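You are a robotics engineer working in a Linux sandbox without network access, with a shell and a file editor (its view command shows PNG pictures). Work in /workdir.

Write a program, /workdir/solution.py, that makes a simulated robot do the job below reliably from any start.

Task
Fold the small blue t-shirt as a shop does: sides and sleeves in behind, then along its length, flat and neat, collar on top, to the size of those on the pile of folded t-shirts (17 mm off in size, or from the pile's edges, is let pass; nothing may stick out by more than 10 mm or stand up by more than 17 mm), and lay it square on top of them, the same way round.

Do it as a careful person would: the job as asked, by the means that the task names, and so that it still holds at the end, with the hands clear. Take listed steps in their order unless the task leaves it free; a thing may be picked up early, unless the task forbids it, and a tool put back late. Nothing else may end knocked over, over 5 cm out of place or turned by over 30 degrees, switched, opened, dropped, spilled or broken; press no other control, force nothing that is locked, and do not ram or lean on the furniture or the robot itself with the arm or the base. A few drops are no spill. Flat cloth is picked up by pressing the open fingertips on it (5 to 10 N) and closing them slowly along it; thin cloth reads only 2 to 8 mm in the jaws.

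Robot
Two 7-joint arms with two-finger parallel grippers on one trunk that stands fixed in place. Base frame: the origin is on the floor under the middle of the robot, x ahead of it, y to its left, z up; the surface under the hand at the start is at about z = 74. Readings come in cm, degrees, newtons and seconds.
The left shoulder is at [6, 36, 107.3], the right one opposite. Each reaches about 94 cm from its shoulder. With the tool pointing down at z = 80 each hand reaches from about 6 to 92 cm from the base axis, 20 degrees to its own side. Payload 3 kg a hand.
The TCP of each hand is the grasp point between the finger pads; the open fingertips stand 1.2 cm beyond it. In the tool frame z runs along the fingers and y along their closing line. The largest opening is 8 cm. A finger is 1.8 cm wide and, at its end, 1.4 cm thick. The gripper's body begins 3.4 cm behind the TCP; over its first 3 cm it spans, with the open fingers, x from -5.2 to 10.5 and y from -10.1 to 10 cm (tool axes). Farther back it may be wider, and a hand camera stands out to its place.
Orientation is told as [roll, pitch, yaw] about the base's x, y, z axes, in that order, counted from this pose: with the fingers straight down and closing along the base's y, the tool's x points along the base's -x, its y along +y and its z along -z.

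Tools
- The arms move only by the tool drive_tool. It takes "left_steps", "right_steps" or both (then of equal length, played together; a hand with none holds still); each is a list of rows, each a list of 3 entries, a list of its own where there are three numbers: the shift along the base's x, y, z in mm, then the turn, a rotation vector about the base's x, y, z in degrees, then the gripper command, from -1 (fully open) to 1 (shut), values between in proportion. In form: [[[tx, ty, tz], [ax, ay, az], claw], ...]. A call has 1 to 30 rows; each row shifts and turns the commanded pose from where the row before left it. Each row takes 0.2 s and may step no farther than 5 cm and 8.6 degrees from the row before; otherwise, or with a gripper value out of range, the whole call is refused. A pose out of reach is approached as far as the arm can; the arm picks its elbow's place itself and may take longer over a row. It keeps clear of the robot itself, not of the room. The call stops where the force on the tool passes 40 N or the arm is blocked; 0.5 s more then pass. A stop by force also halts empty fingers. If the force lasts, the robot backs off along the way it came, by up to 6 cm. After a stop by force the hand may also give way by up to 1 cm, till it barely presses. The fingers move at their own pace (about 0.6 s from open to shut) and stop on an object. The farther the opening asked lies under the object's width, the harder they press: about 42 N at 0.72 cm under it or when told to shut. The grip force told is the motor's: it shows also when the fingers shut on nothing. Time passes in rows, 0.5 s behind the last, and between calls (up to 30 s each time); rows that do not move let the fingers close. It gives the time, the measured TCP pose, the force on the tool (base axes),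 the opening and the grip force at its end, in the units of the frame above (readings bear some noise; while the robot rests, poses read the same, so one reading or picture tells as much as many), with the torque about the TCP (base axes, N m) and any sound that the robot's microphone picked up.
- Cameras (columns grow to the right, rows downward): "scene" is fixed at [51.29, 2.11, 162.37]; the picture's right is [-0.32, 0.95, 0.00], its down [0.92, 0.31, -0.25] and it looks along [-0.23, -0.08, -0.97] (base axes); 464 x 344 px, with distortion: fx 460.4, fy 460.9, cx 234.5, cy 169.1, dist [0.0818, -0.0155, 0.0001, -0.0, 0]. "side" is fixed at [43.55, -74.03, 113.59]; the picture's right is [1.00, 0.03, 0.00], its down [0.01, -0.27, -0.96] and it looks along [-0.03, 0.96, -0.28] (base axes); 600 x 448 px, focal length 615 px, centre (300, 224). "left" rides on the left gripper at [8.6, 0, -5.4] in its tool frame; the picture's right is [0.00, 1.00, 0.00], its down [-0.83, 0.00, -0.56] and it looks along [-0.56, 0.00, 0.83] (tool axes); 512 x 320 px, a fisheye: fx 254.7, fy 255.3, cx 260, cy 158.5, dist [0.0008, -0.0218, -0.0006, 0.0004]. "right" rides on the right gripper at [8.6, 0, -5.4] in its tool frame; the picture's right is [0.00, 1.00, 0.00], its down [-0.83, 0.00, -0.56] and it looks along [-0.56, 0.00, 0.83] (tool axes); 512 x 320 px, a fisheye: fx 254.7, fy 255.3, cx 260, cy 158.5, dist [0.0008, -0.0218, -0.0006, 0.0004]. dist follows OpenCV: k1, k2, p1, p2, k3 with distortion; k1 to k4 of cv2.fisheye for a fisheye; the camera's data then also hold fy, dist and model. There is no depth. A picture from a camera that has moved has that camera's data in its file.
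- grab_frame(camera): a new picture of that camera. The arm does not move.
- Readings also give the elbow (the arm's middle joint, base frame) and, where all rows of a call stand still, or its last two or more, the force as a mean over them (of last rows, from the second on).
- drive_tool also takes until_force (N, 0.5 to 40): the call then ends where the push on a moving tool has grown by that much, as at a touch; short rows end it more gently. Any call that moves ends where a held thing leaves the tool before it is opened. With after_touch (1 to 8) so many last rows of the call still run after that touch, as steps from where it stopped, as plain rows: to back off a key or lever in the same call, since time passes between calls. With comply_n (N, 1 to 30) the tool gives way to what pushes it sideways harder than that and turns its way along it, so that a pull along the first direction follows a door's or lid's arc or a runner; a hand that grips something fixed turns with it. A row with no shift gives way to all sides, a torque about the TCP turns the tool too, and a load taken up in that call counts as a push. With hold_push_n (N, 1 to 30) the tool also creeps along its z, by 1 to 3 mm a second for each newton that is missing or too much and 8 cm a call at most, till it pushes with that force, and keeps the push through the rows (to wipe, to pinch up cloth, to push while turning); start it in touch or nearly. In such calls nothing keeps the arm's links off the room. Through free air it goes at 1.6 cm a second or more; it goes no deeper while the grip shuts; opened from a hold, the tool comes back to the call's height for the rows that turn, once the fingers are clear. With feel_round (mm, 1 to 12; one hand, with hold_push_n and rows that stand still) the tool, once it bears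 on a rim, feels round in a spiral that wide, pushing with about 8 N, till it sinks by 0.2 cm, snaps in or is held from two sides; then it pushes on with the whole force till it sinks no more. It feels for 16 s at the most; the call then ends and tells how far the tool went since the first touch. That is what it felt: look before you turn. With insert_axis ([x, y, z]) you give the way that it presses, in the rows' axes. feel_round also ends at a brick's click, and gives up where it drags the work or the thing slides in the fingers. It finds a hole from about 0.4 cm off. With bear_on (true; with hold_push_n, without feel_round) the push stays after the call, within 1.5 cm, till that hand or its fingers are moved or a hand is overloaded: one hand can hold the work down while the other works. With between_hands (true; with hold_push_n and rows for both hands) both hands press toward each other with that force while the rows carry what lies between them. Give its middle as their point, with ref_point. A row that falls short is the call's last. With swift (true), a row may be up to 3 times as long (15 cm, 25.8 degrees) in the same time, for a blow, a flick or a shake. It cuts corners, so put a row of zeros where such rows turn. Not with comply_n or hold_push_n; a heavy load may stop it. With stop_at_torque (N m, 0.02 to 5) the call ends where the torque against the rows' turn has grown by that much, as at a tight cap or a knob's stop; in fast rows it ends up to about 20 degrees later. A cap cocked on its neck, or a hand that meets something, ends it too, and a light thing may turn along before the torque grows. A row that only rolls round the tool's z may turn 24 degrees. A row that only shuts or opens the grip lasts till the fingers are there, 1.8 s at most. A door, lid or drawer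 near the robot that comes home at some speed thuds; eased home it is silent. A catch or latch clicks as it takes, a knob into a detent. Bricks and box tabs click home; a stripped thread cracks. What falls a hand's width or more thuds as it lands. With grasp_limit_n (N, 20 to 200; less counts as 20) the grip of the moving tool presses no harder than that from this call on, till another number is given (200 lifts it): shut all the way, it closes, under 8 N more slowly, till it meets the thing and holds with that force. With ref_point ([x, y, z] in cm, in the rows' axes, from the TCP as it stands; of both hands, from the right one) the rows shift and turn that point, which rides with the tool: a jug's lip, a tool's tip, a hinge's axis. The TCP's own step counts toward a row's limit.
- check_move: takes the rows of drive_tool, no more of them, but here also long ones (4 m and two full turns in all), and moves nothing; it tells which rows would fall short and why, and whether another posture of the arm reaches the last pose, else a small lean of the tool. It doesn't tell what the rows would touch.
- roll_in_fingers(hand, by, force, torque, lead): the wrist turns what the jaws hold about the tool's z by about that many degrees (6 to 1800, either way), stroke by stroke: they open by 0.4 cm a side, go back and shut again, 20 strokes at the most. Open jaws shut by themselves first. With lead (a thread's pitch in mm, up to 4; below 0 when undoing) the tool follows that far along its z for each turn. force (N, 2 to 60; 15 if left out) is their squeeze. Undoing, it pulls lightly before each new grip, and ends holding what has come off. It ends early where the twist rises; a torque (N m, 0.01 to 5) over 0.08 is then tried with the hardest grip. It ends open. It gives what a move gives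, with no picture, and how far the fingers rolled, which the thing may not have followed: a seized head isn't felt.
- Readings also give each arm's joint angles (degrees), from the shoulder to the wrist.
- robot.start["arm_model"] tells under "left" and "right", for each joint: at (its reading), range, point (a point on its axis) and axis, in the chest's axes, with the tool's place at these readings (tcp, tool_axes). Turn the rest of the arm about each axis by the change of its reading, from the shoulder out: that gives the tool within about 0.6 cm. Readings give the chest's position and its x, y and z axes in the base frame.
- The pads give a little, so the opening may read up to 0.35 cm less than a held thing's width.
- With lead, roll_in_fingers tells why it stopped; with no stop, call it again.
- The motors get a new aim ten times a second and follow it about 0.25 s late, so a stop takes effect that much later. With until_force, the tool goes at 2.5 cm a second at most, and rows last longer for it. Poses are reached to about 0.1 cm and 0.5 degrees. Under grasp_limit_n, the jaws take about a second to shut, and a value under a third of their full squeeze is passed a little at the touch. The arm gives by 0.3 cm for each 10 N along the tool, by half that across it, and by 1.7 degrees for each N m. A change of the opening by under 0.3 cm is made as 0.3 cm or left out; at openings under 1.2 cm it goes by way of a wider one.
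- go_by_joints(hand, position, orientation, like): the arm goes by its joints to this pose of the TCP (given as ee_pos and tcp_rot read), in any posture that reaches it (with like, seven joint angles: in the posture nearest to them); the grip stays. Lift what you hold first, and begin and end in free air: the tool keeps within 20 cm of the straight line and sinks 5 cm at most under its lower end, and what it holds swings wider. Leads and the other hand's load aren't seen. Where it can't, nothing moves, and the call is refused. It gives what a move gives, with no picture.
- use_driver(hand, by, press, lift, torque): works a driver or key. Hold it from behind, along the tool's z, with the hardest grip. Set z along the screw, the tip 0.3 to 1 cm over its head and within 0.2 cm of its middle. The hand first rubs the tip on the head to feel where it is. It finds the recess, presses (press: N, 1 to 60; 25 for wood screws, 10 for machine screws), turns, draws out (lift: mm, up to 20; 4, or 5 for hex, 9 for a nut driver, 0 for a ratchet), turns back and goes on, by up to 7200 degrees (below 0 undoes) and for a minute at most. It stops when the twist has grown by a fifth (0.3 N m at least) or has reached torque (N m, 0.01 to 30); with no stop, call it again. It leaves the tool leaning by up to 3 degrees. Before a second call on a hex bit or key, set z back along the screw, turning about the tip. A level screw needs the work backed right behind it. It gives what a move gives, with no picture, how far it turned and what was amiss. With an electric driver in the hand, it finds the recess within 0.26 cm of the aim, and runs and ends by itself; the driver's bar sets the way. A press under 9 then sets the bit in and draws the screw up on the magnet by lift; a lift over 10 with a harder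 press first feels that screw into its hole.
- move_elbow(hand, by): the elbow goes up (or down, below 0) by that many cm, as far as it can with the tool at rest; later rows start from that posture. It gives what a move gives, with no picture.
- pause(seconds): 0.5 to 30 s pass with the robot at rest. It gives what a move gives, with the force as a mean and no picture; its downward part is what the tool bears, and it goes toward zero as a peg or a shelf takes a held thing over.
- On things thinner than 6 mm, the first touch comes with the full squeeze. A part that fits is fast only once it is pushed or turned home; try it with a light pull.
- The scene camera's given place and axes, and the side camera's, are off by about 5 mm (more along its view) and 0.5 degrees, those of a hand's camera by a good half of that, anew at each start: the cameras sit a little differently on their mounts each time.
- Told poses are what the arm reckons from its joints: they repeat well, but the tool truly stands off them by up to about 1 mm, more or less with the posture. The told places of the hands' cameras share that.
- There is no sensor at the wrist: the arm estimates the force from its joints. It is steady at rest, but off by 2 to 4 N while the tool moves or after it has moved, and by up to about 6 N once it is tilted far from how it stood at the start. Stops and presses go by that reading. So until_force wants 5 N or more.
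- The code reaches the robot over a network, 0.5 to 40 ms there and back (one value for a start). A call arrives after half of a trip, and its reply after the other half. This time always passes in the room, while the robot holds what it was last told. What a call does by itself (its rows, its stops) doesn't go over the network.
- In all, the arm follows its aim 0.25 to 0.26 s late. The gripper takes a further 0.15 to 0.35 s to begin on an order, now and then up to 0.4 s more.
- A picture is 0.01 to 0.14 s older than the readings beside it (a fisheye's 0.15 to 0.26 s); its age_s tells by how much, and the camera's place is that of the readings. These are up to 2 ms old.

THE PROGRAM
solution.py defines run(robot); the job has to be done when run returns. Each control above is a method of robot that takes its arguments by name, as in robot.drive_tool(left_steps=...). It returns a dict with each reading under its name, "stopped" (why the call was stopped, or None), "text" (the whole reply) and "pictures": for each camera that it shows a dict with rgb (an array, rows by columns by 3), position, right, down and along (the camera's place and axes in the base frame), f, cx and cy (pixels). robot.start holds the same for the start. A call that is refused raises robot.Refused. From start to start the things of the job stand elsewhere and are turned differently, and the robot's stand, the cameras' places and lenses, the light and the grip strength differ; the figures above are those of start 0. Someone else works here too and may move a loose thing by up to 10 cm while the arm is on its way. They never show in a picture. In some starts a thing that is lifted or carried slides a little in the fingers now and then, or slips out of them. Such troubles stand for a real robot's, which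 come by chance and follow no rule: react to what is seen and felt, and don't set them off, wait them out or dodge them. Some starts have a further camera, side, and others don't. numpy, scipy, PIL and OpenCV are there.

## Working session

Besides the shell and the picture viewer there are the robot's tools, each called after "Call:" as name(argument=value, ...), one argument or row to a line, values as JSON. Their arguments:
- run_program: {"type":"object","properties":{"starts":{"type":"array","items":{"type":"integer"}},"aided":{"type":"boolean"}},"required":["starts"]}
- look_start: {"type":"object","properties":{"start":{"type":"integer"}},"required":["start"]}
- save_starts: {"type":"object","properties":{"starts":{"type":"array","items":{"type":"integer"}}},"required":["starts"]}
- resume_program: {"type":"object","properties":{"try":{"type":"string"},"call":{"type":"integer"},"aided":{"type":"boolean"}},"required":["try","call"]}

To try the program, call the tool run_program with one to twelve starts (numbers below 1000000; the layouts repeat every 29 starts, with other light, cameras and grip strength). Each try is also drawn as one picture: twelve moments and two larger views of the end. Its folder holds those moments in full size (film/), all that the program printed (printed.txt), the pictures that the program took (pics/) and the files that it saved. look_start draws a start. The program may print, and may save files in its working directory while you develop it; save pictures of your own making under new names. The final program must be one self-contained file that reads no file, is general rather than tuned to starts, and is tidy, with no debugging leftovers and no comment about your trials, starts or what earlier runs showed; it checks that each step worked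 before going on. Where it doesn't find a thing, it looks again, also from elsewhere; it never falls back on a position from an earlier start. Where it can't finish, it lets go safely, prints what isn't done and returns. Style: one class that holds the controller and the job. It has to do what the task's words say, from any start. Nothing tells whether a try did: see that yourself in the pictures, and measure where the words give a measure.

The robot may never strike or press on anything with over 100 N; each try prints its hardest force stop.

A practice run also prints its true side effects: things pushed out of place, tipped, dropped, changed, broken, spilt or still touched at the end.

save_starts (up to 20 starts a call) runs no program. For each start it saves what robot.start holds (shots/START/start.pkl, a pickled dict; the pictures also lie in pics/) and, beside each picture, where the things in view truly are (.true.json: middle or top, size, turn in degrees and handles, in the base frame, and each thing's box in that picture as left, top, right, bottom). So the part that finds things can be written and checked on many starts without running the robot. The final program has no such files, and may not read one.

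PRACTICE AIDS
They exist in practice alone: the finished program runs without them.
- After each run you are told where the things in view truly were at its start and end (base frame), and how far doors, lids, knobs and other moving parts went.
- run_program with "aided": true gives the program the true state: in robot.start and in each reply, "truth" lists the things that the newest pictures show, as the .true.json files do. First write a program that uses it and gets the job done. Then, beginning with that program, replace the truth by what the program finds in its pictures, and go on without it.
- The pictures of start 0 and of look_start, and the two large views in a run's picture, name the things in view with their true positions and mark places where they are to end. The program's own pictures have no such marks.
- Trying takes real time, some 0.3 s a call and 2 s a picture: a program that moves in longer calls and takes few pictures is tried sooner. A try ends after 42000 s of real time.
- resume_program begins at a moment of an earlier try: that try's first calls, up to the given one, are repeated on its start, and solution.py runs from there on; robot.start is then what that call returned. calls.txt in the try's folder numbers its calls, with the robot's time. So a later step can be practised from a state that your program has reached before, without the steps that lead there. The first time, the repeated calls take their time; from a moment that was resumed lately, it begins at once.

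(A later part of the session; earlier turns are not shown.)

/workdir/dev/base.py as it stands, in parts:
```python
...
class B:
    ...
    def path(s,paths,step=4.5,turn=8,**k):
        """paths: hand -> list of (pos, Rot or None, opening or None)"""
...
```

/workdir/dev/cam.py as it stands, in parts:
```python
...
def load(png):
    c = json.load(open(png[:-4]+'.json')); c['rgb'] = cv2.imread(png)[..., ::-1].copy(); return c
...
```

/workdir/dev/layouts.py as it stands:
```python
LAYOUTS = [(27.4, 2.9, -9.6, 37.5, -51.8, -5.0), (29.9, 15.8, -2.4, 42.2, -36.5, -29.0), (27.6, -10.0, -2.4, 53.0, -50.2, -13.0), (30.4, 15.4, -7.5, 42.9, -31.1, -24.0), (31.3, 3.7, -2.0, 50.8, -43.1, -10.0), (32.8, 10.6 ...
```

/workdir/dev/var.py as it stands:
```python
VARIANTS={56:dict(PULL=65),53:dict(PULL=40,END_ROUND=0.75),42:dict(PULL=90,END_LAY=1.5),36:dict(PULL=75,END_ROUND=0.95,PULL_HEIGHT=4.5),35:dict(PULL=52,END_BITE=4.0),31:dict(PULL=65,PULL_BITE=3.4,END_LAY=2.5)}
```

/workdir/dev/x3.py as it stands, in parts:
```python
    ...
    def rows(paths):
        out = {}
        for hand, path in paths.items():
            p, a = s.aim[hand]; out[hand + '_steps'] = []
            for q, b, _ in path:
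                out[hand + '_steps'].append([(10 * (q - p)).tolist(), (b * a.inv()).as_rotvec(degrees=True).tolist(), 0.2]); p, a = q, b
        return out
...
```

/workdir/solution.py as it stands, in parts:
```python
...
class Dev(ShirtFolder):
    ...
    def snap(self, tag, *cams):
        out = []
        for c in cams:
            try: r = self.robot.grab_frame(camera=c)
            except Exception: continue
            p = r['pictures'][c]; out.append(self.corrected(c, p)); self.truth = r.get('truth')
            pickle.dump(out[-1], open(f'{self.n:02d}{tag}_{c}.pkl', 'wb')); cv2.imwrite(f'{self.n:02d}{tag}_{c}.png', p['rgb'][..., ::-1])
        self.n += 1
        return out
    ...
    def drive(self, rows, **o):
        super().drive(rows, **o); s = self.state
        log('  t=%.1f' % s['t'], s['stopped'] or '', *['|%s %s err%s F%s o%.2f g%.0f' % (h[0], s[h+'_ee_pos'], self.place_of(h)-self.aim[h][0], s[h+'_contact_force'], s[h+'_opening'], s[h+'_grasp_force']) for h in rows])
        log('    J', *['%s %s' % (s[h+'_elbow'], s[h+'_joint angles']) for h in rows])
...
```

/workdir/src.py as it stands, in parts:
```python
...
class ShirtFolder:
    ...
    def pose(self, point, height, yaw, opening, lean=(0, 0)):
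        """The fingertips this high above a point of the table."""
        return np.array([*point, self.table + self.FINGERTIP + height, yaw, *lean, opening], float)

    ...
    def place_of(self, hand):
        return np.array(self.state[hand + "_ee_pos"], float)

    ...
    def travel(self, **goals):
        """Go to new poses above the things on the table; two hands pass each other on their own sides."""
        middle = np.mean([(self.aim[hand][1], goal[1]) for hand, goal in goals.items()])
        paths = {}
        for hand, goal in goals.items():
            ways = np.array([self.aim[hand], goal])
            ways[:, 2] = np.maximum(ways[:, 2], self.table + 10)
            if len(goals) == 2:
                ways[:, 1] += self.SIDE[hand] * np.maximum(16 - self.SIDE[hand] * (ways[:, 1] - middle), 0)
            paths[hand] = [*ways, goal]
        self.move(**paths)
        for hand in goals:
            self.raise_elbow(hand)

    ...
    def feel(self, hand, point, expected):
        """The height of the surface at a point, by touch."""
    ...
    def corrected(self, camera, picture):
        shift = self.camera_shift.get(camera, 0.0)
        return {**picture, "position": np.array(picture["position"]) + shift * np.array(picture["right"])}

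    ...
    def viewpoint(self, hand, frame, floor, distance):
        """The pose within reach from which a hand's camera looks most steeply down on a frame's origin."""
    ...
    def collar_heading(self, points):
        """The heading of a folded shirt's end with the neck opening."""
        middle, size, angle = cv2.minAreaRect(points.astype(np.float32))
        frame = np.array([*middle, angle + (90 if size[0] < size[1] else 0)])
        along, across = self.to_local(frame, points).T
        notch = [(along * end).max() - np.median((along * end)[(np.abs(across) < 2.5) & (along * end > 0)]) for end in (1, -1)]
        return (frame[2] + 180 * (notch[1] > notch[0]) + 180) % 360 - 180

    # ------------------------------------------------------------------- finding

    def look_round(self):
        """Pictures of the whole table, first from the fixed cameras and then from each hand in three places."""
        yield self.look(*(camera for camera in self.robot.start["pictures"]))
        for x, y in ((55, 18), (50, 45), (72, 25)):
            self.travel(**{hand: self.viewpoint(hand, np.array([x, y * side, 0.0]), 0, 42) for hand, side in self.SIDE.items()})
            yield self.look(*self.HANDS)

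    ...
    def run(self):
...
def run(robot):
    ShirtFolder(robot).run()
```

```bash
            middle = np.array(cv2.minAreaRect(points.astype(np.float32))[0])
            if np.linalg.norm(middle - frame[:2]) > 4:
                frame = np.append(middle, frame[2])
                continue
            found, length, width = self.box(points, self.collar_heading(points) if colour == "red" else frame[2])
            self.note(colour, found, length, width)
            return found, length, width
        raise self.Trouble(f"the folded {colour} shirt cannot be measured")

    def sighting(self, colour, height):
        """Roughly where a folded shirt lies."""
        for pictures in self.look_round():
            borders = [border for border in (self.contour(picture, colour, height) for picture in pictures) if border is not None]
            if borders:
                return np.median([border.mean(axis=0) for border in borders], axis=0)
        raise self.Trouble(f"the folded {colour} shirt is not seen")

    def measure_pile(self):
        self.pile, length, width = self.measure_folded(self.pile, "red", self.rise - 2)
        return length, width

    # --------------------------------------------------------------------- cloth

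    def slide(self, frame, goals, sites, height):
        """Press open fingertips on the cloth at each hand's site and slide it through the goal frames."""
        def at(where, hand, above):
            along, across, yaw = sites[hand]
            return self.pose(self.to_base(where, (along, across)), height + above, where[2] + yaw, 8.0)

        self.travel(**{hand: at(frame, hand, 7) for hand in sites})
        path = []
        for begin, end in zip([frame] + goals, goals):
            count = int(max(np.linalg.norm((end - begin)[:2]) / 3, abs(end[2] - begin[2]) / 7.5)) + 1
            path += list(np.linspace(begin, end, count + 1)[1:])
        self.move(**{hand: [at(frame, hand, above) for above in (2.5, 1.2, 0.6, 0.3, 0.1, 0, 0)]
                     + [at(where, hand, 0) for where in path] + [at(path[-1], hand, above) for above in (0, 3.5, 8)] for hand in sites})

    def edge_grip(self, point, outward, bite, yaw):
        """The pose for pinching an edge: the outer finger, a little the lower one, comes down just beside it."""
        return self.pose(point + self.heading(outward) * (0.35 - bite / 2), 0, yaw, bite, -3 * self.heading(outward))

    def pinch(self, grips, height):
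        """Press the open fingertips down and sweep the edge in against the inner finger."""
        self.move(**{hand: [self.changed(grip, up=height + above) for above in (5, 2.3, 1.2, 0.7, 0.4, 0.2, 0)]
                     for hand, grip in grips.items()})
        paths = {}
        for hand, grip in grips.items():
            bite, inward = grip[6], self.heading(self.bearing(grip[4:6]))
            paths[hand] = [self.changed(grip, inward * share * bite / 2, height, opening)
                           for share, opening in ((0.1, 0.75 * bite), (0.4, 0.5 * bite), (0.7, 1.1), (1, 1.1), (1, 0))]
        self.move(**paths)

    def holds(self, hand):
        return self.state[hand + "_opening"] > 0.12 and self.state[hand + "_grasp_force"] > 3

    def release(self, hands):
        self.move(**{hand: [self.changed(self.aim[hand], up=up, opening=3.0) for up in (0.4, 0.6, 1, 3, 9)] for hand in hands})

    def grasp(self, sight, hands, height):
        """Pinch where sight() gives grips for the free hands; a hand that misses looks and tries again."""
        free = list(hands)
        for attempt in range(self.TRIES):
            grips = sight(free)
            self.pinch({hand: grips[hand] for hand in free}, height - 0.07 * attempt)
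            free = [hand for hand in hands if not self.holds(hand)]
            if not free:
                return
            self.release(free)
        raise self.Trouble("the cloth cannot be pinched")

    def turn_over(self, axis, creases, heights, twists, roundness):
        """Swing the held edge over the crease, in half an ellipse, and lay it down."""
        paths = {hand: [] for hand in self.HANDS}
        for hand in self.HANDS:
            local = self.to_local(self.shirt, self.aim[hand])
            radius = local[axis] - creases[hand]
            for share in np.linspace(0, 1, 15)[1:]:
                local[axis] = creases[hand] + radius * np.cos(np.pi * share)
                height = roundness * abs(radius) * np.sin(np.pi * share) + 0.3 + (heights[hand] - 0.3) * share
                paths[hand].append(self.pose(self.to_base(self.shirt, local), height, self.aim[hand][3] + twists[hand] * share, 0))
        self.move(**paths)

    def let_go(self, onward):
        """Open with the rear finger at rest, tip the held edge over with it, and rise."""
        steps = ((0.5, 0, 1.5), (1.3, 0, 3), (2.2, 0, 3), (3.2, 0, 3), (4.2, 0.3, 3), (5, 3, 3), (4, 7, 3))
        self.move(**{hand: [self.changed(self.aim[hand], ahead * self.heading(angle), up, opening) for ahead, up, opening in steps]
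                     for hand, angle in onward.items()})

    # ----------------------------------------------------------------------- job

    def survey(self):
        """Find the shirt and the pile, and feel the heights of the table and the pile."""
        self.map_table([self.corrected(hand, self.robot.start["pictures"][hand]) for hand in self.HANDS])
        self.locate_shirt()
        self.pile = np.append(self.sighting("red", self.rise), 0)
        self.inspect_shirt("right")
        self.measure_pile()
        self.rise = self.feel("right", self.pile[:2], self.table + self.rise)
        self.table = self.feel("left", self.to_base(self.shirt, (20, 8)), self.table) - 0.1
        self.note("felt", self.table, self.rise)
        self.table, self.rise = 74.0, 4.2
        # The rounded rim makes the pile look about a centimetre smaller than it is.
        self.length, self.width = np.add(self.measure_pile(), 1.05)
        self.inspect_shirt("right")
        self.front = min(self.to_base(self.shirt, [(0, 16.6), (0, -16.6)])[:, 0].min(), self.to_base(self.pile, self.rectangle())[:, 0].min())

    def nearest_place(self, outline, suits):
        """The frame nearest to the shirt's that suits, keeps off the pile and does not pass the table's front edge."""
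        pivot = self.moved(self.shirt, self.LENGTH / 2, 0)
        gap = self.clearance(self.shirt, outline)
        if suits(self.shirt, 0) and gap > 2.5:
            return None
        moves = [np.array([x, y, turn]) for x in range(-14, 15) for y in range(-22, 23) for turn in range(-24, 25, 4)]
        for move in sorted(moves, key=lambda m: np.hypot(np.hypot(m[0], m[1]), m[2] / 2)):
            goal = self.moved(pivot + move, -self.LENGTH / 2, 0)
            if (suits(goal, 0.7) and self.to_base(goal, outline)[:, 0].min() > self.front - 0.5 and self.clearance(goal, outline) > 3.2
                    and self.clearance((self.shirt + goal) / 2, outline) > min(gap, 3) - 0.3):
                return goal
        raise self.Trouble("there is no room to fold the shirt")

    def make_room(self):
        """Slide the flat shirt, if need be, to where both hands can fold it."""
        def suits(frame, margin):
            return all(self.span(hand, frame, 34, -7 * side) < 81.5 - margin and self.span(hand, frame, 2, 2 * side) > 30 + margin
                       for hand, side in self.SIDE.items())

        outline = self.trace(np.vstack([self.HALF_OUTLINE[1:7], self.HALF_OUTLINE[6:0:-1] * (1, -1)]))
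        for _ in range(self.TRIES):
            goal = self.nearest_place(outline, suits)
            if goal is None:
                return
            self.note("make room", self.shirt, goal)
            lead = "left" if self.to_local(self.shirt, self.to_base(goal, (22, 0)))[1] > 0 else "right"
            side = self.SIDE[lead]
            self.slide(self.shirt, [goal], {lead: (32.5, 17.5 * side, 0), self.OTHER[lead]: (5, 9.5 * side, 0)}, 0.1)
            self.shirt = goal
            self.inspect_shirt("right")
        raise self.Trouble("the shirt does not slide")

    def fold_side(self, far):
        """Fold in the side of the hand `far`, which takes the sleeve while the other takes the hem."""
        side, near = self.SIDE[far], self.OTHER[far]
        sites = {far: self.SLEEVE, near: self.HEM}

        def grip(hand, frame):
            along, across, skew, bite, _ = sites[hand]
            return self.edge_grip(self.to_base(frame, (along, side * across)), frame[2] + side * (90 - skew), bite, frame[2] - side * skew)

        def sight(hands):
            for _ in range(self.TRIES):
                self.move(**{hand: [self.changed(grip(hand, self.shirt), up=10)] for hand in hands})
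                seen = {hand: self.edge_points(view) for hand, view in zip(hands, self.shirt_views(self.look(*hands)))}
                if len(hands) == 2:
                    points = np.vstack(list(seen.values()))
                    frame, match = self.fit(points[self.to_local(self.shirt, points)[:, 1] * side > -5], self.shirt)
                    self.note("close look", frame, match)
                    if match < 0.7 or np.linalg.norm((frame - self.shirt)[:2]) > 2.5:
                        self.inspect_shirt(far)
                        continue
                    self.shirt = frame
                return {hand: grip(hand, self.nudge(seen[hand], grip(hand, self.shirt)[:2])) for hand in hands}
            raise self.Trouble("the shirt's side is not seen")

        self.grasp(sight, self.HANDS, self.PRESS)
        skew = self.SLEEVE[2]
        self.turn_over(1, {hand: side * (self.width / 2 + site[4]) for hand, site in sites.items()},
                       {far: 1.8 if self.folded else 1.4, near: 1.1}, {far: 2 * side * skew, near: 0}, 0.88)
        self.let_go({far: self.shirt[2] - side * (90 - skew), near: self.shirt[2] - side * 90})
        self.folded.add(far)
        points = self.inspect_shirt("left")
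        local = self.to_local(self.shirt, points)
        local = local[(local[:, 1] * side > 5) & (local[:, 0] > 2) & (local[:, 0] < 40)]
        self.note("side", far, self.line(*local.T) * (1, 40), np.percentile(local[:, 1] * side, 99))
        if len(self.folded) == 2:
            self.shirt, widths = self.square_up(points, self.shirt, 0, self.LENGTH)
            self.note("strip", self.shirt, widths)

    def fold_length(self):
        """Take the shoulders and lay the collar half on the hem half."""
        def suits(frame, margin):
            return frame[0] > 27 + margin and all(self.span(hand, frame, 41.2, self.END_ACROSS * side) < 79 - margin
                                                  and self.span(hand, frame, 0, self.END_ACROSS * side) > 32 + margin
                                                  for hand, side in self.SIDE.items())

        def sight(hands):
            for _ in range(self.TRIES):
                if len(hands) == 2:
                    self.travel(**{hand: self.pose(self.to_base(self.shirt, (30, 15 * side)), 20, self.shirt[2] - 90 * side, self.END_BITE)
                                   for hand, side in self.SIDE.items()})
                    points = np.vstack([self.edge_points(view) for view in self.shirt_views(self.look(*hands))])
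                    frame, match = self.fit(points, self.shirt)
                    if match < 0.7 or np.linalg.norm((frame - self.shirt)[:2]) > 3.5:
                        self.inspect_shirt("left")
                        continue
                    self.shirt, widths = self.square_up(points, frame, 0, self.LENGTH)
                    self.note("strip", self.shirt, match, widths)
                edge = np.interp(self.END_ACROSS - 0.9, *self.HALF_OUTLINE[8:4:-1, ::-1].T)
                return {hand: self.edge_grip(self.to_base(self.shirt, (edge, side * self.END_ACROSS)), self.shirt[2],
                                             self.END_BITE, self.shirt[2] - 90 * side) for hand, side in self.SIDE.items()}
            raise self.Trouble("the shirt's shoulders are not seen")

        goal = self.nearest_place(self.rectangle(0) * (self.LENGTH / self.length, 1) + (self.LENGTH / 2, 0), suits)
        if goal is not None:
            self.note("strip goal", self.shirt, goal)
            self.slide(self.shirt, [goal], {"left": (33, 0, 0), "right": (9, 0, 0)}, 0.7)
            self.shirt = goal
        self.grasp(sight, self.HANDS, 0.1)
        both = dict.fromkeys
        self.turn_over(0, both(self.HANDS, self.LENGTH - self.length - 0.3), both(self.HANDS, self.END_LAY), both(self.HANDS, 0), self.END_ROUND)
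        self.let_go(both(self.HANDS, self.shirt[2] + 180))
        self.packet = self.moved(self.shirt, self.LENGTH - 1.5 * self.length - 1, 0, 180)
        self.travel(left=self.pose((52, 34), 24, 0, 4.0), right=self.viewpoint("right", self.packet - (0, 0, 180), 1, 33))
        self.measure_packet(0)

    def measure_packet(self, floor):
        self.packet, *self.size = self.measure_folded(self.packet, "blue", floor)

    def corner_grip(self):
        """The grip on the right corner of the packet's fold, along its diagonal."""
        corner = self.to_base(self.packet, 0.4 - np.array(self.size) / 2)
        return self.edge_grip(corner, self.packet[2] + 220, self.PULL_BITE, self.packet[2] - 50)

    def staging_place(self):
        """Where the packet has to lie for being drawn onto the pile: on its diagonal, or curving in from its side."""
        axle = (self.TRAIL - 10.5) * self.heading(40)
        for bend in range(0, 61, 5):
            for distance in np.arange(20, 45, 0.5):
                rear = np.append(self.to_base(self.pile, axle + distance * self.heading(40 + bend / 2)), self.pile[2] + bend)
                frame = self.moved(rear, *-axle)
                if self.clearance(frame, self.rectangle()) > 3:
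                    break
            outline = self.to_base(frame, self.rectangle(3))
            beside_pile = np.all(np.abs(self.to_local(self.pile, outline)) < (self.length / 2 + 8, self.width / 2 + 8), axis=1)
            if np.all(self.on_table(outline) | beside_pile) and self.span("right", frame, -3, 0) < 81:
                self.note("stage", bend, frame)
                return frame
        raise self.Trouble("there is no room beside the pile")

    def bring_to_pile(self):
        """Turn the packet the pile's way round and slide it to the staging place."""
        self.measure_pile()
        stage = self.staging_place()
        middle = self.packet + (max(0, self.front + 16 - self.packet[0]), 0, 0)
        while self.clearance(middle, np.zeros((1, 2))) < 18:
            middle += (0, 1, 0)
        turned = np.append(middle[:2], stage[2] + 0.04 * (stage[2] - middle[2]))
        self.slide(self.packet, [middle, turned], {"right": (0, 0, 0)}, 1.25)
        self.packet = np.append(middle[:2], stage[2])
        self.measure_packet(0)
        for _ in range(self.TRIES):
            if np.linalg.norm((self.packet - stage)[:2]) < 1.5 and abs(self.packet[2] - stage[2]) < 5:
                return
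            site = -3 if self.span("right", stage, 0, 0) > 78 else 0
            self.slide(self.packet, [stage], {"right": (site, 0, 0)}, 1.25)
            self.packet = stage
            self.measure_packet(0)
        raise self.Trouble("the folded shirt does not slide to the pile")

    def draw_onto_pile(self):
        """Lift the corner and draw the packet up, steering so that it ends square on the pile."""
        def sight(hands):
            self.travel(right=self.changed(self.corner_grip(), up=7))
            return {"right": self.corner_grip()}

        self.grasp(sight, ["right"], self.PULL_PRESS)
        held = self.to_local(self.packet, self.aim["right"])
        ends = [self.to_base(frame, held + self.TRAIL * self.heading(40)) for frame in (self.packet, self.pile)]
        ways = [np.linalg.norm(ends[1] - ends[0]) * self.heading(frame[2] + 220) for frame in (self.packet, self.pile)]
        axle = CubicHermiteSpline((0, 1), ends, ways)
        top, path = self.rise + self.PULL_HEIGHT, []
        for share, height in ((0, 2), (0.02, 4), (0.05, top - 0.5), *((share, top) for share in np.arange(0.1, 0.85, 0.1)),
                              (0.9, top - 0.5), (1, self.rise + 1.2)):
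            course = (self.bearing(axle(share, 1)) - self.pile[2]) % 360 + self.pile[2]
            path.append(self.pose(axle(share) + self.TRAIL * self.heading(course), height, course - 270, 0))
        self.move(right=path)
        self.let_go({"right": self.pile[2] + 220})
        self.packet = self.pile.copy()
        self.measure_packet(self.rise)

    def pat(self):
        """Press the packet flat with the open fingertips."""
        for along in (-9.5, -7):
            path = []
            for across in (-3.5, -1.2, 1.2, 3.5):
                over = self.pose(self.to_base(self.packet, (along, across)), self.rise + self.PAT, self.packet[2], 8.0)
                path += [self.changed(over, up=up) for up in (3, 1, 0.3, 0, 0, 3)]
            self.travel(right=path[0])
            self.move(right=path)
            self.measure_packet(self.rise)

    def note(self, *things):
        pass

    def run(self):
        self.survey()
        self.make_room()
        self.fold_side("right")
        self.fold_side("left")
        self.fold_length()
        self.bring_to_pile()
        self.draw_onto_pile()
        self.pat()


def run(robot):
    ShirtFolder(robot).run()
E
sed -i 's/^from scipy.ndimage import map_coordinates/from scipy.interpolate import CubicHermiteSpline\nfrom scipy.ndimage import map_coordinates/' src.py; grep -A9 'def collar_heading' dev/src_v2.py; cat dev/x2.py; sed -n 1,40p dev/tmpl.py
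```

```text
    def collar_heading(self, points):
        """The heading of a folded shirt's end with the neck opening."""
        middle, size, angle = cv2.minAreaRect(points.astype(np.float32))
        frame = np.array([*middle, angle + (90 if size[0] < size[1] else 0)])
        along, across = self.to_local(frame, points).T
        centre, horns = along[np.abs(across) < 1.5], along[np.abs(np.abs(across) - 5) < 1.5]
        turned = horns.max() - centre.max() < centre.min() - horns.min()
        return (frame[2] + 180 * turned + 180) % 360 - 180

    def look_down(self, frame, floor):
def go(s):
    f = np.array([64.55, 2.02, -3.95]); size = (21.5, 17.6)
    ang = 75
    goal = np.append(s.to_base(s.PILE, 26.5 * s.heading(ang)), s.PILE[2] + ang - 40)
    s.shove(f, goal, 0)
    f, size = s.rect(s.see(goal[:2], 'b'), 75.3, goal[2])
    corner = s.to_base(f, (-size[0] / 2 + 0.4, -size[1] / 2 + 0.4))
    d = f[2] + 220
    grip = s.edge_grip(corner, d, 4.2, d - 270)
    s.move(right=[s.over(grip, 6)])
    s.pinch({'right': grip}, 1.4)
    begin = s.aim['right'][0][:2]; end = s.to_base(s.PILE, -10.5 * s.heading(ang))
    at = lambda u, h: (np.append(begin + (end - begin) * u, 75.2 + h), s.attitude(grip['yaw']), None)
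    s.move(right=[at(0, 2), at(0.02, 4), at(0.05, 6.5), at(0.1, 7), at(0.2, 7), at(0.3, 7), at(0.4, 7), at(0.5, 7)])
    s.report(s.snap('drag', 'right')[0], 'drag')
    s.move(right=[at(0.6, 7), at(0.7, 7), at(0.8, 7), at(0.9, 6.5), at(1, 5.4)])
    s.let_go({'right': d})
    f, size = s.rect(s.see(s.PILE[:2], 'c', z=104), 79.5, f[2])
    s.shove(f, s.PILE, 4.2)
    f, size = s.rect(s.see(s.PILE[:2], 'd', z=104), 79.5, s.PILE[2])
    s.shove(f, f + (1.5, -1.5, 0), 4.2)
    f, size = s.rect(s.see(s.PILE[:2], 'e', z=104), 79.5, s.PILE[2])
from cam import *
import glob
def truth(s):
    th={}
    for f in glob.glob(f'/workdir/shots/{s}/pics/*.true.json'):
        for t in json.load(open(f))['things']: th[t['name']]=t
    t=th['small blue t-shirt']; c=np.array(t['own_corners'])[:,:2]; hm=(c[0]+c[1])/2; v=np.array(t['neck'][:2])-hm
    return hm,np.arctan2(v[1],v[0]),th
if __name__=='__main__':
    res=0.05
    L,W=np.meshgrid(np.arange(48,-3,-res),np.arange(29,-29,-res),indexing='ij')
    acc=0;cnt=0; racc=0;rcnt=0
    L2,W2=np.meshgrid(np.arange(15,-15,-res),np.arange(14,-14,-res),indexing='ij')
    for s in range(29):
        hm,a,th=truth(s); d=pickle.load(open(f'/workdir/shots/{s}/start.pkl','rb'))
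        P=np.stack([hm[0]+L*np.cos(a)-W*np.sin(a),hm[1]+L*np.sin(a)+W*np.cos(a),0*L+74.2],-1)
        for c in ('left','right','scene'):
            p=d['pictures'][c]; u,v,ok=project(p,P); u[~ok]=-10
            im=cv2.remap(p['rgb'],u.astype('f4'),v.astype('f4'),cv2.INTER_LINEAR).astype(float)
            b=(im[...,2]-im[...,0])/(im.sum(-1)+10)
            good=cv2.morphologyEx((abs(b)>0.13).astype('u1'),cv2.MORPH_CLOSE,np.ones((15,15),'u1'))>0
            acc=acc+good*(b>0); cnt=cnt+good
        r=th['folded red t-shirt']; a=np.radians(r['yaw']+90); hm=r['centre']
        P=np.stack([hm[0]+L2*np.cos(a)-W2*np.sin(a),hm[1]+L2*np.sin(a)+W2*np.cos(a),0*L2+77.6],-1)
        for c in ('right','scene'):
            p=d['pictures'][c]; u,v,ok=project(p,P); u[~ok]=-10
            im=cv2.remap(p['rgb'],u.astype('f4'),v.astype('f4'),cv2.INTER_LINEAR).astype(float)
            red=(im[...,0]>1.55*im[...,1])&(im[...,2]>0.68*im[...,1])
            if red.sum()*res*res>360: racc=racc+im; rcnt+=1
    m=acc/np.maximum(cnt,1); m=(m+m[:,::-1])/2
    cs=max(cv2.findContours((m>0.5).astype('u1'),cv2.RETR_EXTERNAL,cv2.CHAIN_APPROX_NONE)[0],key=len)
    ap=cv2.approxPolyDP(cs,2.0,True)[:,0]
    print([(round(48-r*res,2),round(29-c*res,2)) for c,r in ap.tolist() if 29-c*res>-1], rcnt)
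    A=np.dstack([m*255]*3).astype('u1'); B=grid((racc/rcnt).astype('u1'),(-15,15),(-14,14),res)
    A=cv2.resize(A,None,fx=600/A.shape[0],fy=600/A.shape[0]); save('/tmp/m.png',np.hstack([A,B]))
```

```bash
cd /workdir && python3 - <<'E'
s=open('src.py').read()
old=s[s.index("        notch = [(along * end)"):s.index("    # ------------------------------------------------------------------- finding")]
new='''        centre, horns = along[np.abs(across) < 1.5], along[np.abs(np.abs(across) - 5) < 1.5]
        if min(len(centre), len(horns)) == 0:
            return 0.0
        turned = horns.max() - centre.max() < centre.min() - horns.min()
        return (frame[2] + 180 * turned + 180) % 360 - 180

'''
s=s.replace(old,new)
s=s.replace("""            ways[:, 2] = np.maximum(ways[:, 2], self.table + 10)
""","""            ways[:, 2] = np.maximum(ways[:, 2], self.table + 10)
            ways[:, 0] = np.maximum(ways[:, 0], 38)
""")
open('src.py','w').write(s)
E
cat > dev/mock.py <<'E'
# offline dry run with synthetic pictures and perfect arms: catches exceptions, prints plans, reach and hand distances
import sys; sys.path[:0]=['/workdir','/workdir/dev']
import src, time, pickle, cv2, numpy as np, traceback
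from scipy.spatial.transform import Rotation as Ro
exec(open('/workdir/dev/layouts.py').read())
FRONT=[20,20,20,20,25,30,20,30,30,20,20,20,20,20,25,25,20,20,30,35,20,25,25,20,20,20,25,30,20]
np.set_printoptions(precision=1,suppress=True,linewidth=200)
F=src.ShirtFolder
def tb(f,l):
    c,s=np.cos(np.radians(f[2])),np.sin(np.radians(f[2])); return np.asarray(l)@np.array([[c,s],[-s,c]])+f[:2]
def tl(f,p):
    c,s=np.cos(np.radians(f[2])),np.sin(np.radians(f[2])); return (p-f[:2])@np.array([[c,-s],[s,c]])
def inpoly(loc,poly):
    m=np.zeros((1200,1200),'u1'); cv2.fillPoly(m,[np.round(poly[:,::-1]*10+600).astype('i4')],1)
    i=np.clip(np.round(loc*10+600),0,1199).astype(int); return m[i[...,0],i[...,1]]>0
OUT=np.vstack([F.HALF_OUTLINE,F.HALF_OUTLINE[::-1]*(1,-1)])
def pk(l,w):
    h=np.array([(-l/2,0),(-l/2,w/2),(l/2-2,w/2),(l/2-1.4,7),(l/2,5.4),(l/2-1.6,0)]); return np.vstack([h,h[::-1]*(1,-1)])
class Refused(Exception): pass
class R:
    Refused=Refused
    def __init__(s,n):
        s.n=n; s.real=pickle.load(open(f'/workdir/shots/{n}/start.pkl','rb')); s.t=0
        s.h={h:[np.array(s.real[h+'_ee_pos'],float),Ro.from_euler('xyz',s.real[h+'_tcp_rot'],degrees=True),8.0] for h in F.HANDS}
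        s.shirt=np.array(LAYOUTS[n][:3]); s.pile=np.array(LAYOUTS[n][3:]); s.folded=set(); s.packet=None; s.floor=0
        s.start={**s.real}; s.far={h:(0,0) for h in F.HANDS}; s.near={h:(99,0) for h in F.HANDS}; s.gap=(99,0); s.tag=''
    def read(s,stopped=None):
        d={'t':s.t,'stopped':stopped}
        for h,(p,r,o) in s.h.items():
            d.update({h+'_ee_pos':list(p),h+'_tcp_rot':list(r.as_euler('xyz',degrees=True)),h+'_opening':max(o,0.3),h+'_grasp_force':30*(o<.3),h+'_elbow':list((p+F.SHOULDER[h])/2),h+'_contact_force':[0,0,0],h+'_joint angles':[0]*7})
        return d
    def drive_tool(s,left_steps=None,right_steps=None,until_force=None,**k):
        st={h:v for h,v in (('left',left_steps),('right',right_steps)) if v}
        n=len(next(iter(st.values()))); assert 1<=n<=30 and all(len(v)==n for v in st.values())
        for i in range(n):
            s.t+=.2
            for h,v in st.items():
                a,b,c=v[i]; assert np.linalg.norm(a)<=50 and np.linalg.norm(b)<=8.6 and -1<=c<=1,(a,b,c)
                s.h[h]=[s.h[h][0]+np.array(a)/10,Ro.from_rotvec(b,degrees=True)*s.h[h][1],4*(1-c)]
                p,r,_=s.h[h]; o=(p-F.SHOULDER[h])*(1,1,0); w=p+r.apply((0,0,20.7))-8.8*o/np.linalg.norm(o); d=np.linalg.norm(w-F.SHOULDER[h])
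                s.far[h]=max(s.far[h],(round(d,1),s.tag),key=lambda x:x[0]); s.near[h]=min(s.near[h],(round(d,1),s.tag),key=lambda x:x[0])
                if until_force:
                    z=75.3+4.1*(np.abs(tl(s.pile,p[:2]))<(11,9)).all()
                    if p[2]<z: p[2]=z; s.t+=.5; return s.read('touch')
            pts=[np.array([p+r.apply((x,y,z)) for x in(-10.5,-5,0,5) for y in np.linspace(-10,10,5) for z in (3.4,10)]+[p]) for p,r,_ in s.h.values()]
            s.gap=min(s.gap,(round(np.linalg.norm(pts[0][:,None]-pts[1],axis=2).min(),1),s.tag),key=lambda x:x[0])
        s.t+=.5; return s.read()
    def move_elbow(s,**k): return s.read()
    def grab_frame(s,camera):
        if camera not in s.h or s.t==0: return {**s.read(),'pictures':{camera:s.real['pictures'][camera]}}
        p,r,_=s.h[camera]; T=lambda v:r.apply(np.array(v)*(-1,1,-1))
        pic=dict(position=p+T((8.6,0,-5.4)),right=T((0,1,0)),down=T((-.829,0,-.559)),along=T((-.559,0,.829)),f=255,cx=256,cy=160,model='fisheye',dist=[0]*4)
        u,v=np.meshgrid((np.arange(512)-256)/255,(np.arange(320)-160)/255); th=np.hypot(u,v)+1e-9
        ray=(np.sin(th)/th)[...,None]*(u[...,None]*pic['right']+v[...,None]*pic['down'])+np.cos(th)[...,None]*pic['along']
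        hit=lambda z:pic['position'][:2]+ray[...,:2]*((z-pic['position'][2])/np.minimum(ray[...,2],-1e-3))[...,None]
        im=np.zeros((320,512,3),'u1')+(150,150,120); q=hit(74); fx=FRONT[s.n]
        im[(q[...,0]>fx)&(q[...,0]<fx+75)&(q[...,1]<55)&(q[...,1]>-72)&~((q[...,0]>fx+66)&(q[...,1]<-42))]=(200,150,85)
        im[inpoly(tl(s.pile,hit(77.2)),pk(21.6,17.7))]=(190,70,65)
        if s.packet is None:
            l=tl(s.shirt,hit(74.3)); m=inpoly(l,OUT)
            for h in s.folded: m&=l[...,1]*F.SIDE[h]<9.4
        else: m=inpoly(tl(s.packet,hit(75+s.floor)),pk(22.6,18.9))
        im[m]=(50,105,160); im[250:,190:225]=40; im[250:,290:325]=40
        pic['rgb']=im.astype('u1'); return {**s.read(),'pictures':{camera:pic}}
class M(F):
    def camera_offset(s,h): return 0.0
    def slide(s,frame,goals,*a):
        s.robot.tag='slide'; super().slide(frame,goals,*a); r=s.robot
        if r.packet is None: r.shirt=goals[-1].copy()
        else: r.packet=goals[-1]+(0,0,-.04*(goals[-1][2]-frame[2]))
    def turn_over(s,axis,creases,*a):
        r=s.robot; r.tag='turn%d'%axis; super().turn_over(axis,creases,*a)
        if axis: r.folded.add('left' if creases['left']>0 else 'right')
        else: r.packet=np.append(tb(r.shirt,(10,0)),r.shirt[2]+180)
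    def let_go(s,onward,*a,**k):
        r=s.robot; r.tag='letgo%d'%len(onward); super().let_go(onward,*a,**k); r.tag='after'
        if len(onward)==1: r.packet=r.pile.copy(); r.floor=4.2
    def pinch(s,*a): s.robot.tag='pinch'; super().pinch(*a); s.robot.tag='carry'
    def note(s,*a):
        if V or a[0] in('make room','strip goal','stage'): print('   ',*a)
V=len(sys.argv)==2
for n in map(int,sys.argv[1:]) if sys.argv[1:] else range(29):
    r=R(n); t=time.time()
    try: M(r).run()
    except Exception as e: traceback.print_exc(limit=-3)
    print(n,'t=%.0f cpu %.0f'%(r.t,time.time()-t),'far',*[f'{v[0]}{v[1]}' for v in r.far.values()],'near',*[f'{v[0]}{v[1]}' for v in r.near.values()],'gap',*r.gap,flush=True)
E
python3 dev/mock.py 7
```

```text
    inspect [37.5 12.5 11.7] 1.0
    red [ 59.5 -35.4 -31. ] 21.929350975775048 17.899244517291205
    felt 74.0 78.19999999999999
    red [ 59.4 -35.4 -31. ] 21.803154259768256 17.774779840075976
    inspect [37.6 12.5 11.8] 1.0
    make room [37.6 12.5 11.8] [35.1  5.6  3.8]
    inspect [35.2  5.6  3.8] 1.0
    close look [35.2  5.7  3.8] 1.0
    inspect [35.1  5.5  3.9] 1.0
    side right [-9.3 -0.1] 9.548129694155055
    close look [35.1  5.5  3.8] 1.0
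    inspect [35.1  5.5  3.9] 0.9989648033126294
    side left [ 9.4 -0. ] 9.754520564764384
    strip [35.1  5.6  3.9] [np.float64(18.708176408813358), np.float64(18.653183506183076)]
    strip goal [35.1  5.6  3.9] [34.   7.1 -0.1]
    strip [34.1  7.1 -0.1] 1.0 [np.float64(18.648815566508475), np.float64(18.649111888100556)]
    blue [ 44.    7.2 180.2] 22.61887387284553 18.92618027531697
    red [ 59.4 -35.4 -31. ] 21.77555849225779 17.785487202194393
    stage 30 [ 88.9 -26.5  -1. ]
    blue [50.2  7.2 -0.4] 22.702389780810574 18.968585681770833
    blue [ 88.8 -26.5  -1. ] 22.728340545811538 18.96226049136936
    blue [ 59.4 -35.4 -31. ] 22.73240065044338 18.925827956966465
    blue [ 59.4 -35.4 -31.1] 22.69887968190788 18.91914598285192
    blue [ 59.4 -35.4 -31. ] 22.729788260969467 18.92072867444087
7 t=141 cpu 6 far 66.4pinch 71.2pinch near 23.9after 29.6letgo1 gap 5.0 pinch
```

```bash
cd /workdir && (python3 dev/mock.py $(seq 0 14) > /tmp/a.txt 2>&1 & python3 dev/mock.py $(seq 15 28) > /tmp/b.txt 2>&1; wait; cat /tmp/a.txt /tmp/b.txt)
```

```text
    stage 0 [ 64.5 -32.9  -5. ]
0 t=128 cpu 6 far 65.1pinch 60.7letgo2 near 23.9after 16.5after gap 5.0 pinch
    make room [29.9 15.7 -2.4] [28.9 14.7 -2.4]
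    strip goal [28.9 14.7 -2.2] [31.9  8.1  1.8]
    stage 0 [ 74.6 -30.2 -28.9]
1 t=141 cpu 6 far 63.5pinch 71.3letgo2 near 23.0after 12.9letgo1 gap 1.9 slide
    strip goal [ 27.5 -10.1  -2.2] [30.6 -5.5 -6.2]
    stage 45 [ 76.2 -31.9  32. ]
2 t=128 cpu 5 far 70.5pinch 64.7slide near 27.0after 24.0after gap 5.0 pinch
    strip goal [30.3 15.3 -7.3] [34.3 13.3 -7.3]
    stage 0 [ 74.6 -22.  -24. ]
3 t=131 cpu 5 far 67.1pinch 71.1letgo2 near 23.1after 13.7letgo1 gap 1.8 slide
    stage 0 [ 79.4 -26.7 -10.1]
4 t=124 cpu 5 far 65.7pinch 68.4slide near 24.4after 26.1letgo1 gap 5.0 pinch
    make room [32.8 10.5  2.6] [32.8  8.5  2.6]
    stage 0 [68.4 -3.2 18.1]
5 t=130 cpu 6 far 64.0pinch 71.9pinch near 23.2after 26.6after gap 4.6 slide
    make room [ 30.4  12.4 -14.3] [ 30.4  16.4 -14.3]
    strip goal [ 30.3  16.4 -14.1] [ 33.8  15.9 -18.1]
    stage 0 [66.3 -2.8 27.9]
6 t=136 cpu 6 far 67.9pinch 69.6letgo2 near 23.1after 29.2after gap 1.1 slide
    make room [37.6 12.5 11.8] [35.1  5.6  3.8]
    strip goal [35.1  5.6  3.9] [34.   7.1 -0.1]
    stage 30 [ 88.9 -26.5  -1. ]
7 t=141 cpu 6 far 66.4pinch 71.2pinch near 23.9after 29.6letgo1 gap 5.0 pinch
    make room [34.4 -1.4 -1.6] [34.4  0.6 -1.6]
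    stage 0 [67.5 -8.9 26. ]
8 t=130 cpu 6 far 69.5pinch 68.7pinch near 25.2after 28.6after gap 5.0 pinch
    strip goal [25.5 -8.7  7.3] [28.5 -5.7  7.3]
    stage 0 [ 71.1 -22.3  -5. ]
9 t=131 cpu 6 far 63.7letgo2 64.2pinch near 26.9after 20.3after gap 5.0 pinch
    strip goal [29.   8.5  1.9] [31.   6.5  1.9]
    stage 0 [ 65.5 -20.7  -0.7]
10 t=133 cpu 6 far 63.1pinch 69.6pinch near 23.2after 16.1after gap 5.0 pinch
    strip goal [ 29.7  17.5 -15.9] [ 34.2  17.  -19.9]
    stage 15 [ 79.3 -27.6  -6.1]
11 t=132 cpu 6 far 68.2pinch 69.2letgo2 near 23.1after 22.0letgo1 gap 0.9 after
    strip goal [25.8  7.8 12.3] [29.2  3.3 16.3]
    stage 0 [ 70.9 -11.1  11. ]
12 t=130 cpu 6 far 56.3pinch 71.9pinch near 23.0after 25.4after gap 5.0 pinch
    make room [27.3 20.3 -7.9] [29.3 17.3 -7.9]
    strip goal [29.2 17.2 -7.8] [34.2 13.2 -7.8]
    stage 0 [59.4 -4.3 10.9]
13 t=137 cpu 6 far 67.2pinch 71.4letgo2 near 22.6after 15.1letgo1 gap 1.7 slide
    stage 0 [ 75.2 -24.3 -11. ]
14 t=123 cpu 5 far 70.1pinch 65.3pinch near 26.8after 20.6letgo1 gap 5.0 pinch
    stage 0 [ 56.7 -18.6  28. ]
15 t=122 cpu 5 far 66.5pinch 70.3pinch near 25.7after 23.3after gap 5.0 pinch
    strip goal [26.3 -3.1 -7.9] [28.3 -3.1 -7.9]
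    stage 0 [ 73.9 -35.7  -0.7]
16 t=131 cpu 6 far 68.1pinch 62.5slide near 26.3after 24.7letgo2 gap 5.0 pinch
    strip goal [26.1 -5.6  2.1] [28.1 -4.6  2.1]
    stage 40 [ 72.4 -36.9  17.1]
17 t=132 cpu 6 far 64.3pinch 62.5pinch near 26.6after 22.9letgo1 gap 5.0 pinch
    stage 10 [ 88.  -24.1  -4. ]
18 t=126 cpu 5 far 65.9pinch 71.7pinch near 23.6after 32.3letgo1 gap 4.4 slide
    strip goal [37.2  5.6 -0.8] [37.2  1.6 -0.8]
    stage 0 [ 85.  -13.8   5.9]
19 t=129 cpu 5 far 71.2pinch 71.6pinch near 25.0after 32.4after gap 5.0 pinch
    strip goal [24.1  1.1  0.5] [28.1  1.1  0.5]
    stage 0 [ 66.8 -25.6  -6.9]
20 t=131 cpu 6 far 62.8pinch 64.0pinch near 24.3after 15.7after gap 5.0 pinch
    stage 0 [ 75.6 -19.4  12. ]
21 t=124 cpu 5 far 68.3pinch 67.8letgo2 near 23.6after 31.4after gap 5.0 pinch
    stage 0 [ 66.4 -13.2  16. ]
22 t=122 cpu 5 far 67.6pinch 68.1letgo2 near 24.4after 23.5after gap 5.0 pinch
    strip goal [23.1 -7.3  2.4] [28.1 -3.7 -1.6]
    stage 0 [ 71.6 -21.4  15. ]
23 t=129 cpu 6 far 65.6pinch 61.8slide near 26.3after 24.5letgo2 gap 5.0 pinch
    strip goal [19.9  6.6  0.4] [28.   3.1  4.4]
    stage 0 [60.5 -6.9 34. ]
24 t=130 cpu 6 far 60.4pinch 66.4pinch near 23.2after 27.2after gap 4.2 slide
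    stage 0 [ 74.4 -26.9   6.1]
25 t=124 cpu 5 far 69.9pinch 63.6slide near 24.0after 29.0after gap 4.3 after
    stage 0 [ 83.  -23.5  -1.9]
26 t=124 cpu 6 far 69.9pinch 70.1pinch near 25.0after 29.1after gap 5.0 pinch
    make room [36.  14.1  3.1] [35.   7.7 -0.9]
    stage 0 [ 85.8 -12.5   2.2]
27 t=133 cpu 6 far 67.5pinch 71.8pinch near 23.9after 32.8after gap 5.0 pinch
    strip goal [23.8 -3.7  6.9] [27.8 -3.7  6.9]
    stage 0 [ 71.1 -16.1  -0.8]
28 t=131 cpu 6 far 61.5pinch 64.2pinch near 26.0after 21.0letgo1 gap 5.0 pinch
```

```bash
cd /workdir && python3 - <<'E'
s=open('src.py').read()
s=s.replace("""        self.travel(left=self.pose((52, 34), 24, 0, 4.0), right=self.viewpoint("right", self.packet - (0, 0, 180), 1, 33))
""","""        self.travel(left=self.pose((60, np.clip(self.packet[1] + 33, 28, 44)), 26, 0, 4.0),
                    right=self.viewpoint("right", self.packet - (0, 0, 180), 1, 33))
""")
open('src.py','w').write(s)
E
cat > dev/tail.py <<'E'


import os, pickle, time, traceback
START = int(os.getcwd().split('start')[-1]) if 'start' in os.getcwd() else 0
np.set_printoptions(precision=2, suppress=True, linewidth=250)
def log(*a):
    with open('log.txt', 'a') as f: print(*[round(float(x), 2) if isinstance(x, (float, np.floating)) else np.array(x) if isinstance(x, (list, tuple)) and x and isinstance(x[0], (float, np.floating)) else x for x in a], file=f)
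class Dev(ShirtFolder):
    n = 0; truth = None
    def snap(self, tag, *cams):
        out = []
        for c in cams:
            try: r = self.robot.grab_frame(camera=c)
            except Exception: continue
            p = r['pictures'][c]; out.append(self.corrected(c, p)); self.truth = r.get('truth')
            pickle.dump(out[-1], open(f'{self.n:02d}{tag}_{c}.pkl', 'wb')); cv2.imwrite(f'{self.n:02d}{tag}_{c}.png', p['rgb'][..., ::-1])
        self.n += 1
        return out
    def look(self, *cams):
        out = self.snap('look', *cams); log('  look', self.n - 1)
        for t in self.truth or []:
            if 'red t' in t['name']: log('  Tred', t['centre'], t['yaw'] + 90)
            if 'blue t' in t['name']: log('  Tblue', t['centre'], t['own_corners'], t['neck'], 'top', t['top_z'], t['corners'])
        return out
    def show(self, hands, stopped):
        s = self.state
        log('  t=%.1f' % s['t'], stopped or '', *['|%s %s err%s F%s o%.2f g%.0f' % (h[0], s[h+'_ee_pos'], self.place_of(h)-self.sent[h][0], s[h+'_contact_force'], s[h+'_opening'], s[h+'_grasp_force']) for h in hands])
        log('    J', *['%s %s' % (s[h+'_elbow'], s[h+'_joint angles']) for h in hands])
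    def drive(self, rows, **o):
        stopped = super().drive(rows, **o); self.show(rows, stopped)
        if stopped and 'until_force' not in o: log('STOP', {h: p[-1] for h, p in rows.items()}, self.state['text'][:600])
        return stopped
    def raise_elbow(self, hand):
        t = self.state['t']; super().raise_elbow(hand)
        if self.state['t'] != t: log('elbow', hand); self.show([hand], self.state['stopped'])
    def pinch(self, grips, *a, **k):
        r = super().pinch(grips, *a, **k); self.snap('pinch', *grips); log('pinch', [(self.state[h+'_opening'], self.state[h+'_grasp_force']) for h in grips]); return r
    def let_go(self, onward, *a, **k):
        if len(onward) == 1: self.snap('over', *onward)
        return super().let_go(onward, *a, **k)
    def note(self, *t): log(*t)
def run(robot):
    d = Dev(robot); d.__dict__.update(VARIANTS.get(START, {})); log(VARIANTS.get(START, {}))
    try: d.run()
    except Exception as e: log('EXC', traceback.format_exc(limit=-4)); print('EXC', repr(e)[:150])
    d.snap('end', 'side', 'scene')
E
echo "VARIANTS={71:dict(END_ROUND=0.8),60:dict(PAT=1.0),48:dict(END_LAY=2.0),64:dict(PULL_PRESS=0.3)}" > dev/var.py; python3 dev/mock.py 1 11 13 | grep gap; cat src.py dev/tail.py dev/var.py > solution.py
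```

```text
1 t=141 cpu 5 far 63.5pinch 71.3letgo2 near 22.6after 12.9letgo1 gap 5.0 pinch
11 t=132 cpu 5 far 68.2pinch 69.2letgo2 near 23.0after 22.0letgo1 gap 2.7 slide
13 t=137 cpu 6 far 67.2pinch 71.4letgo2 near 22.6after 15.1letgo1 gap 5.0 pinch
```

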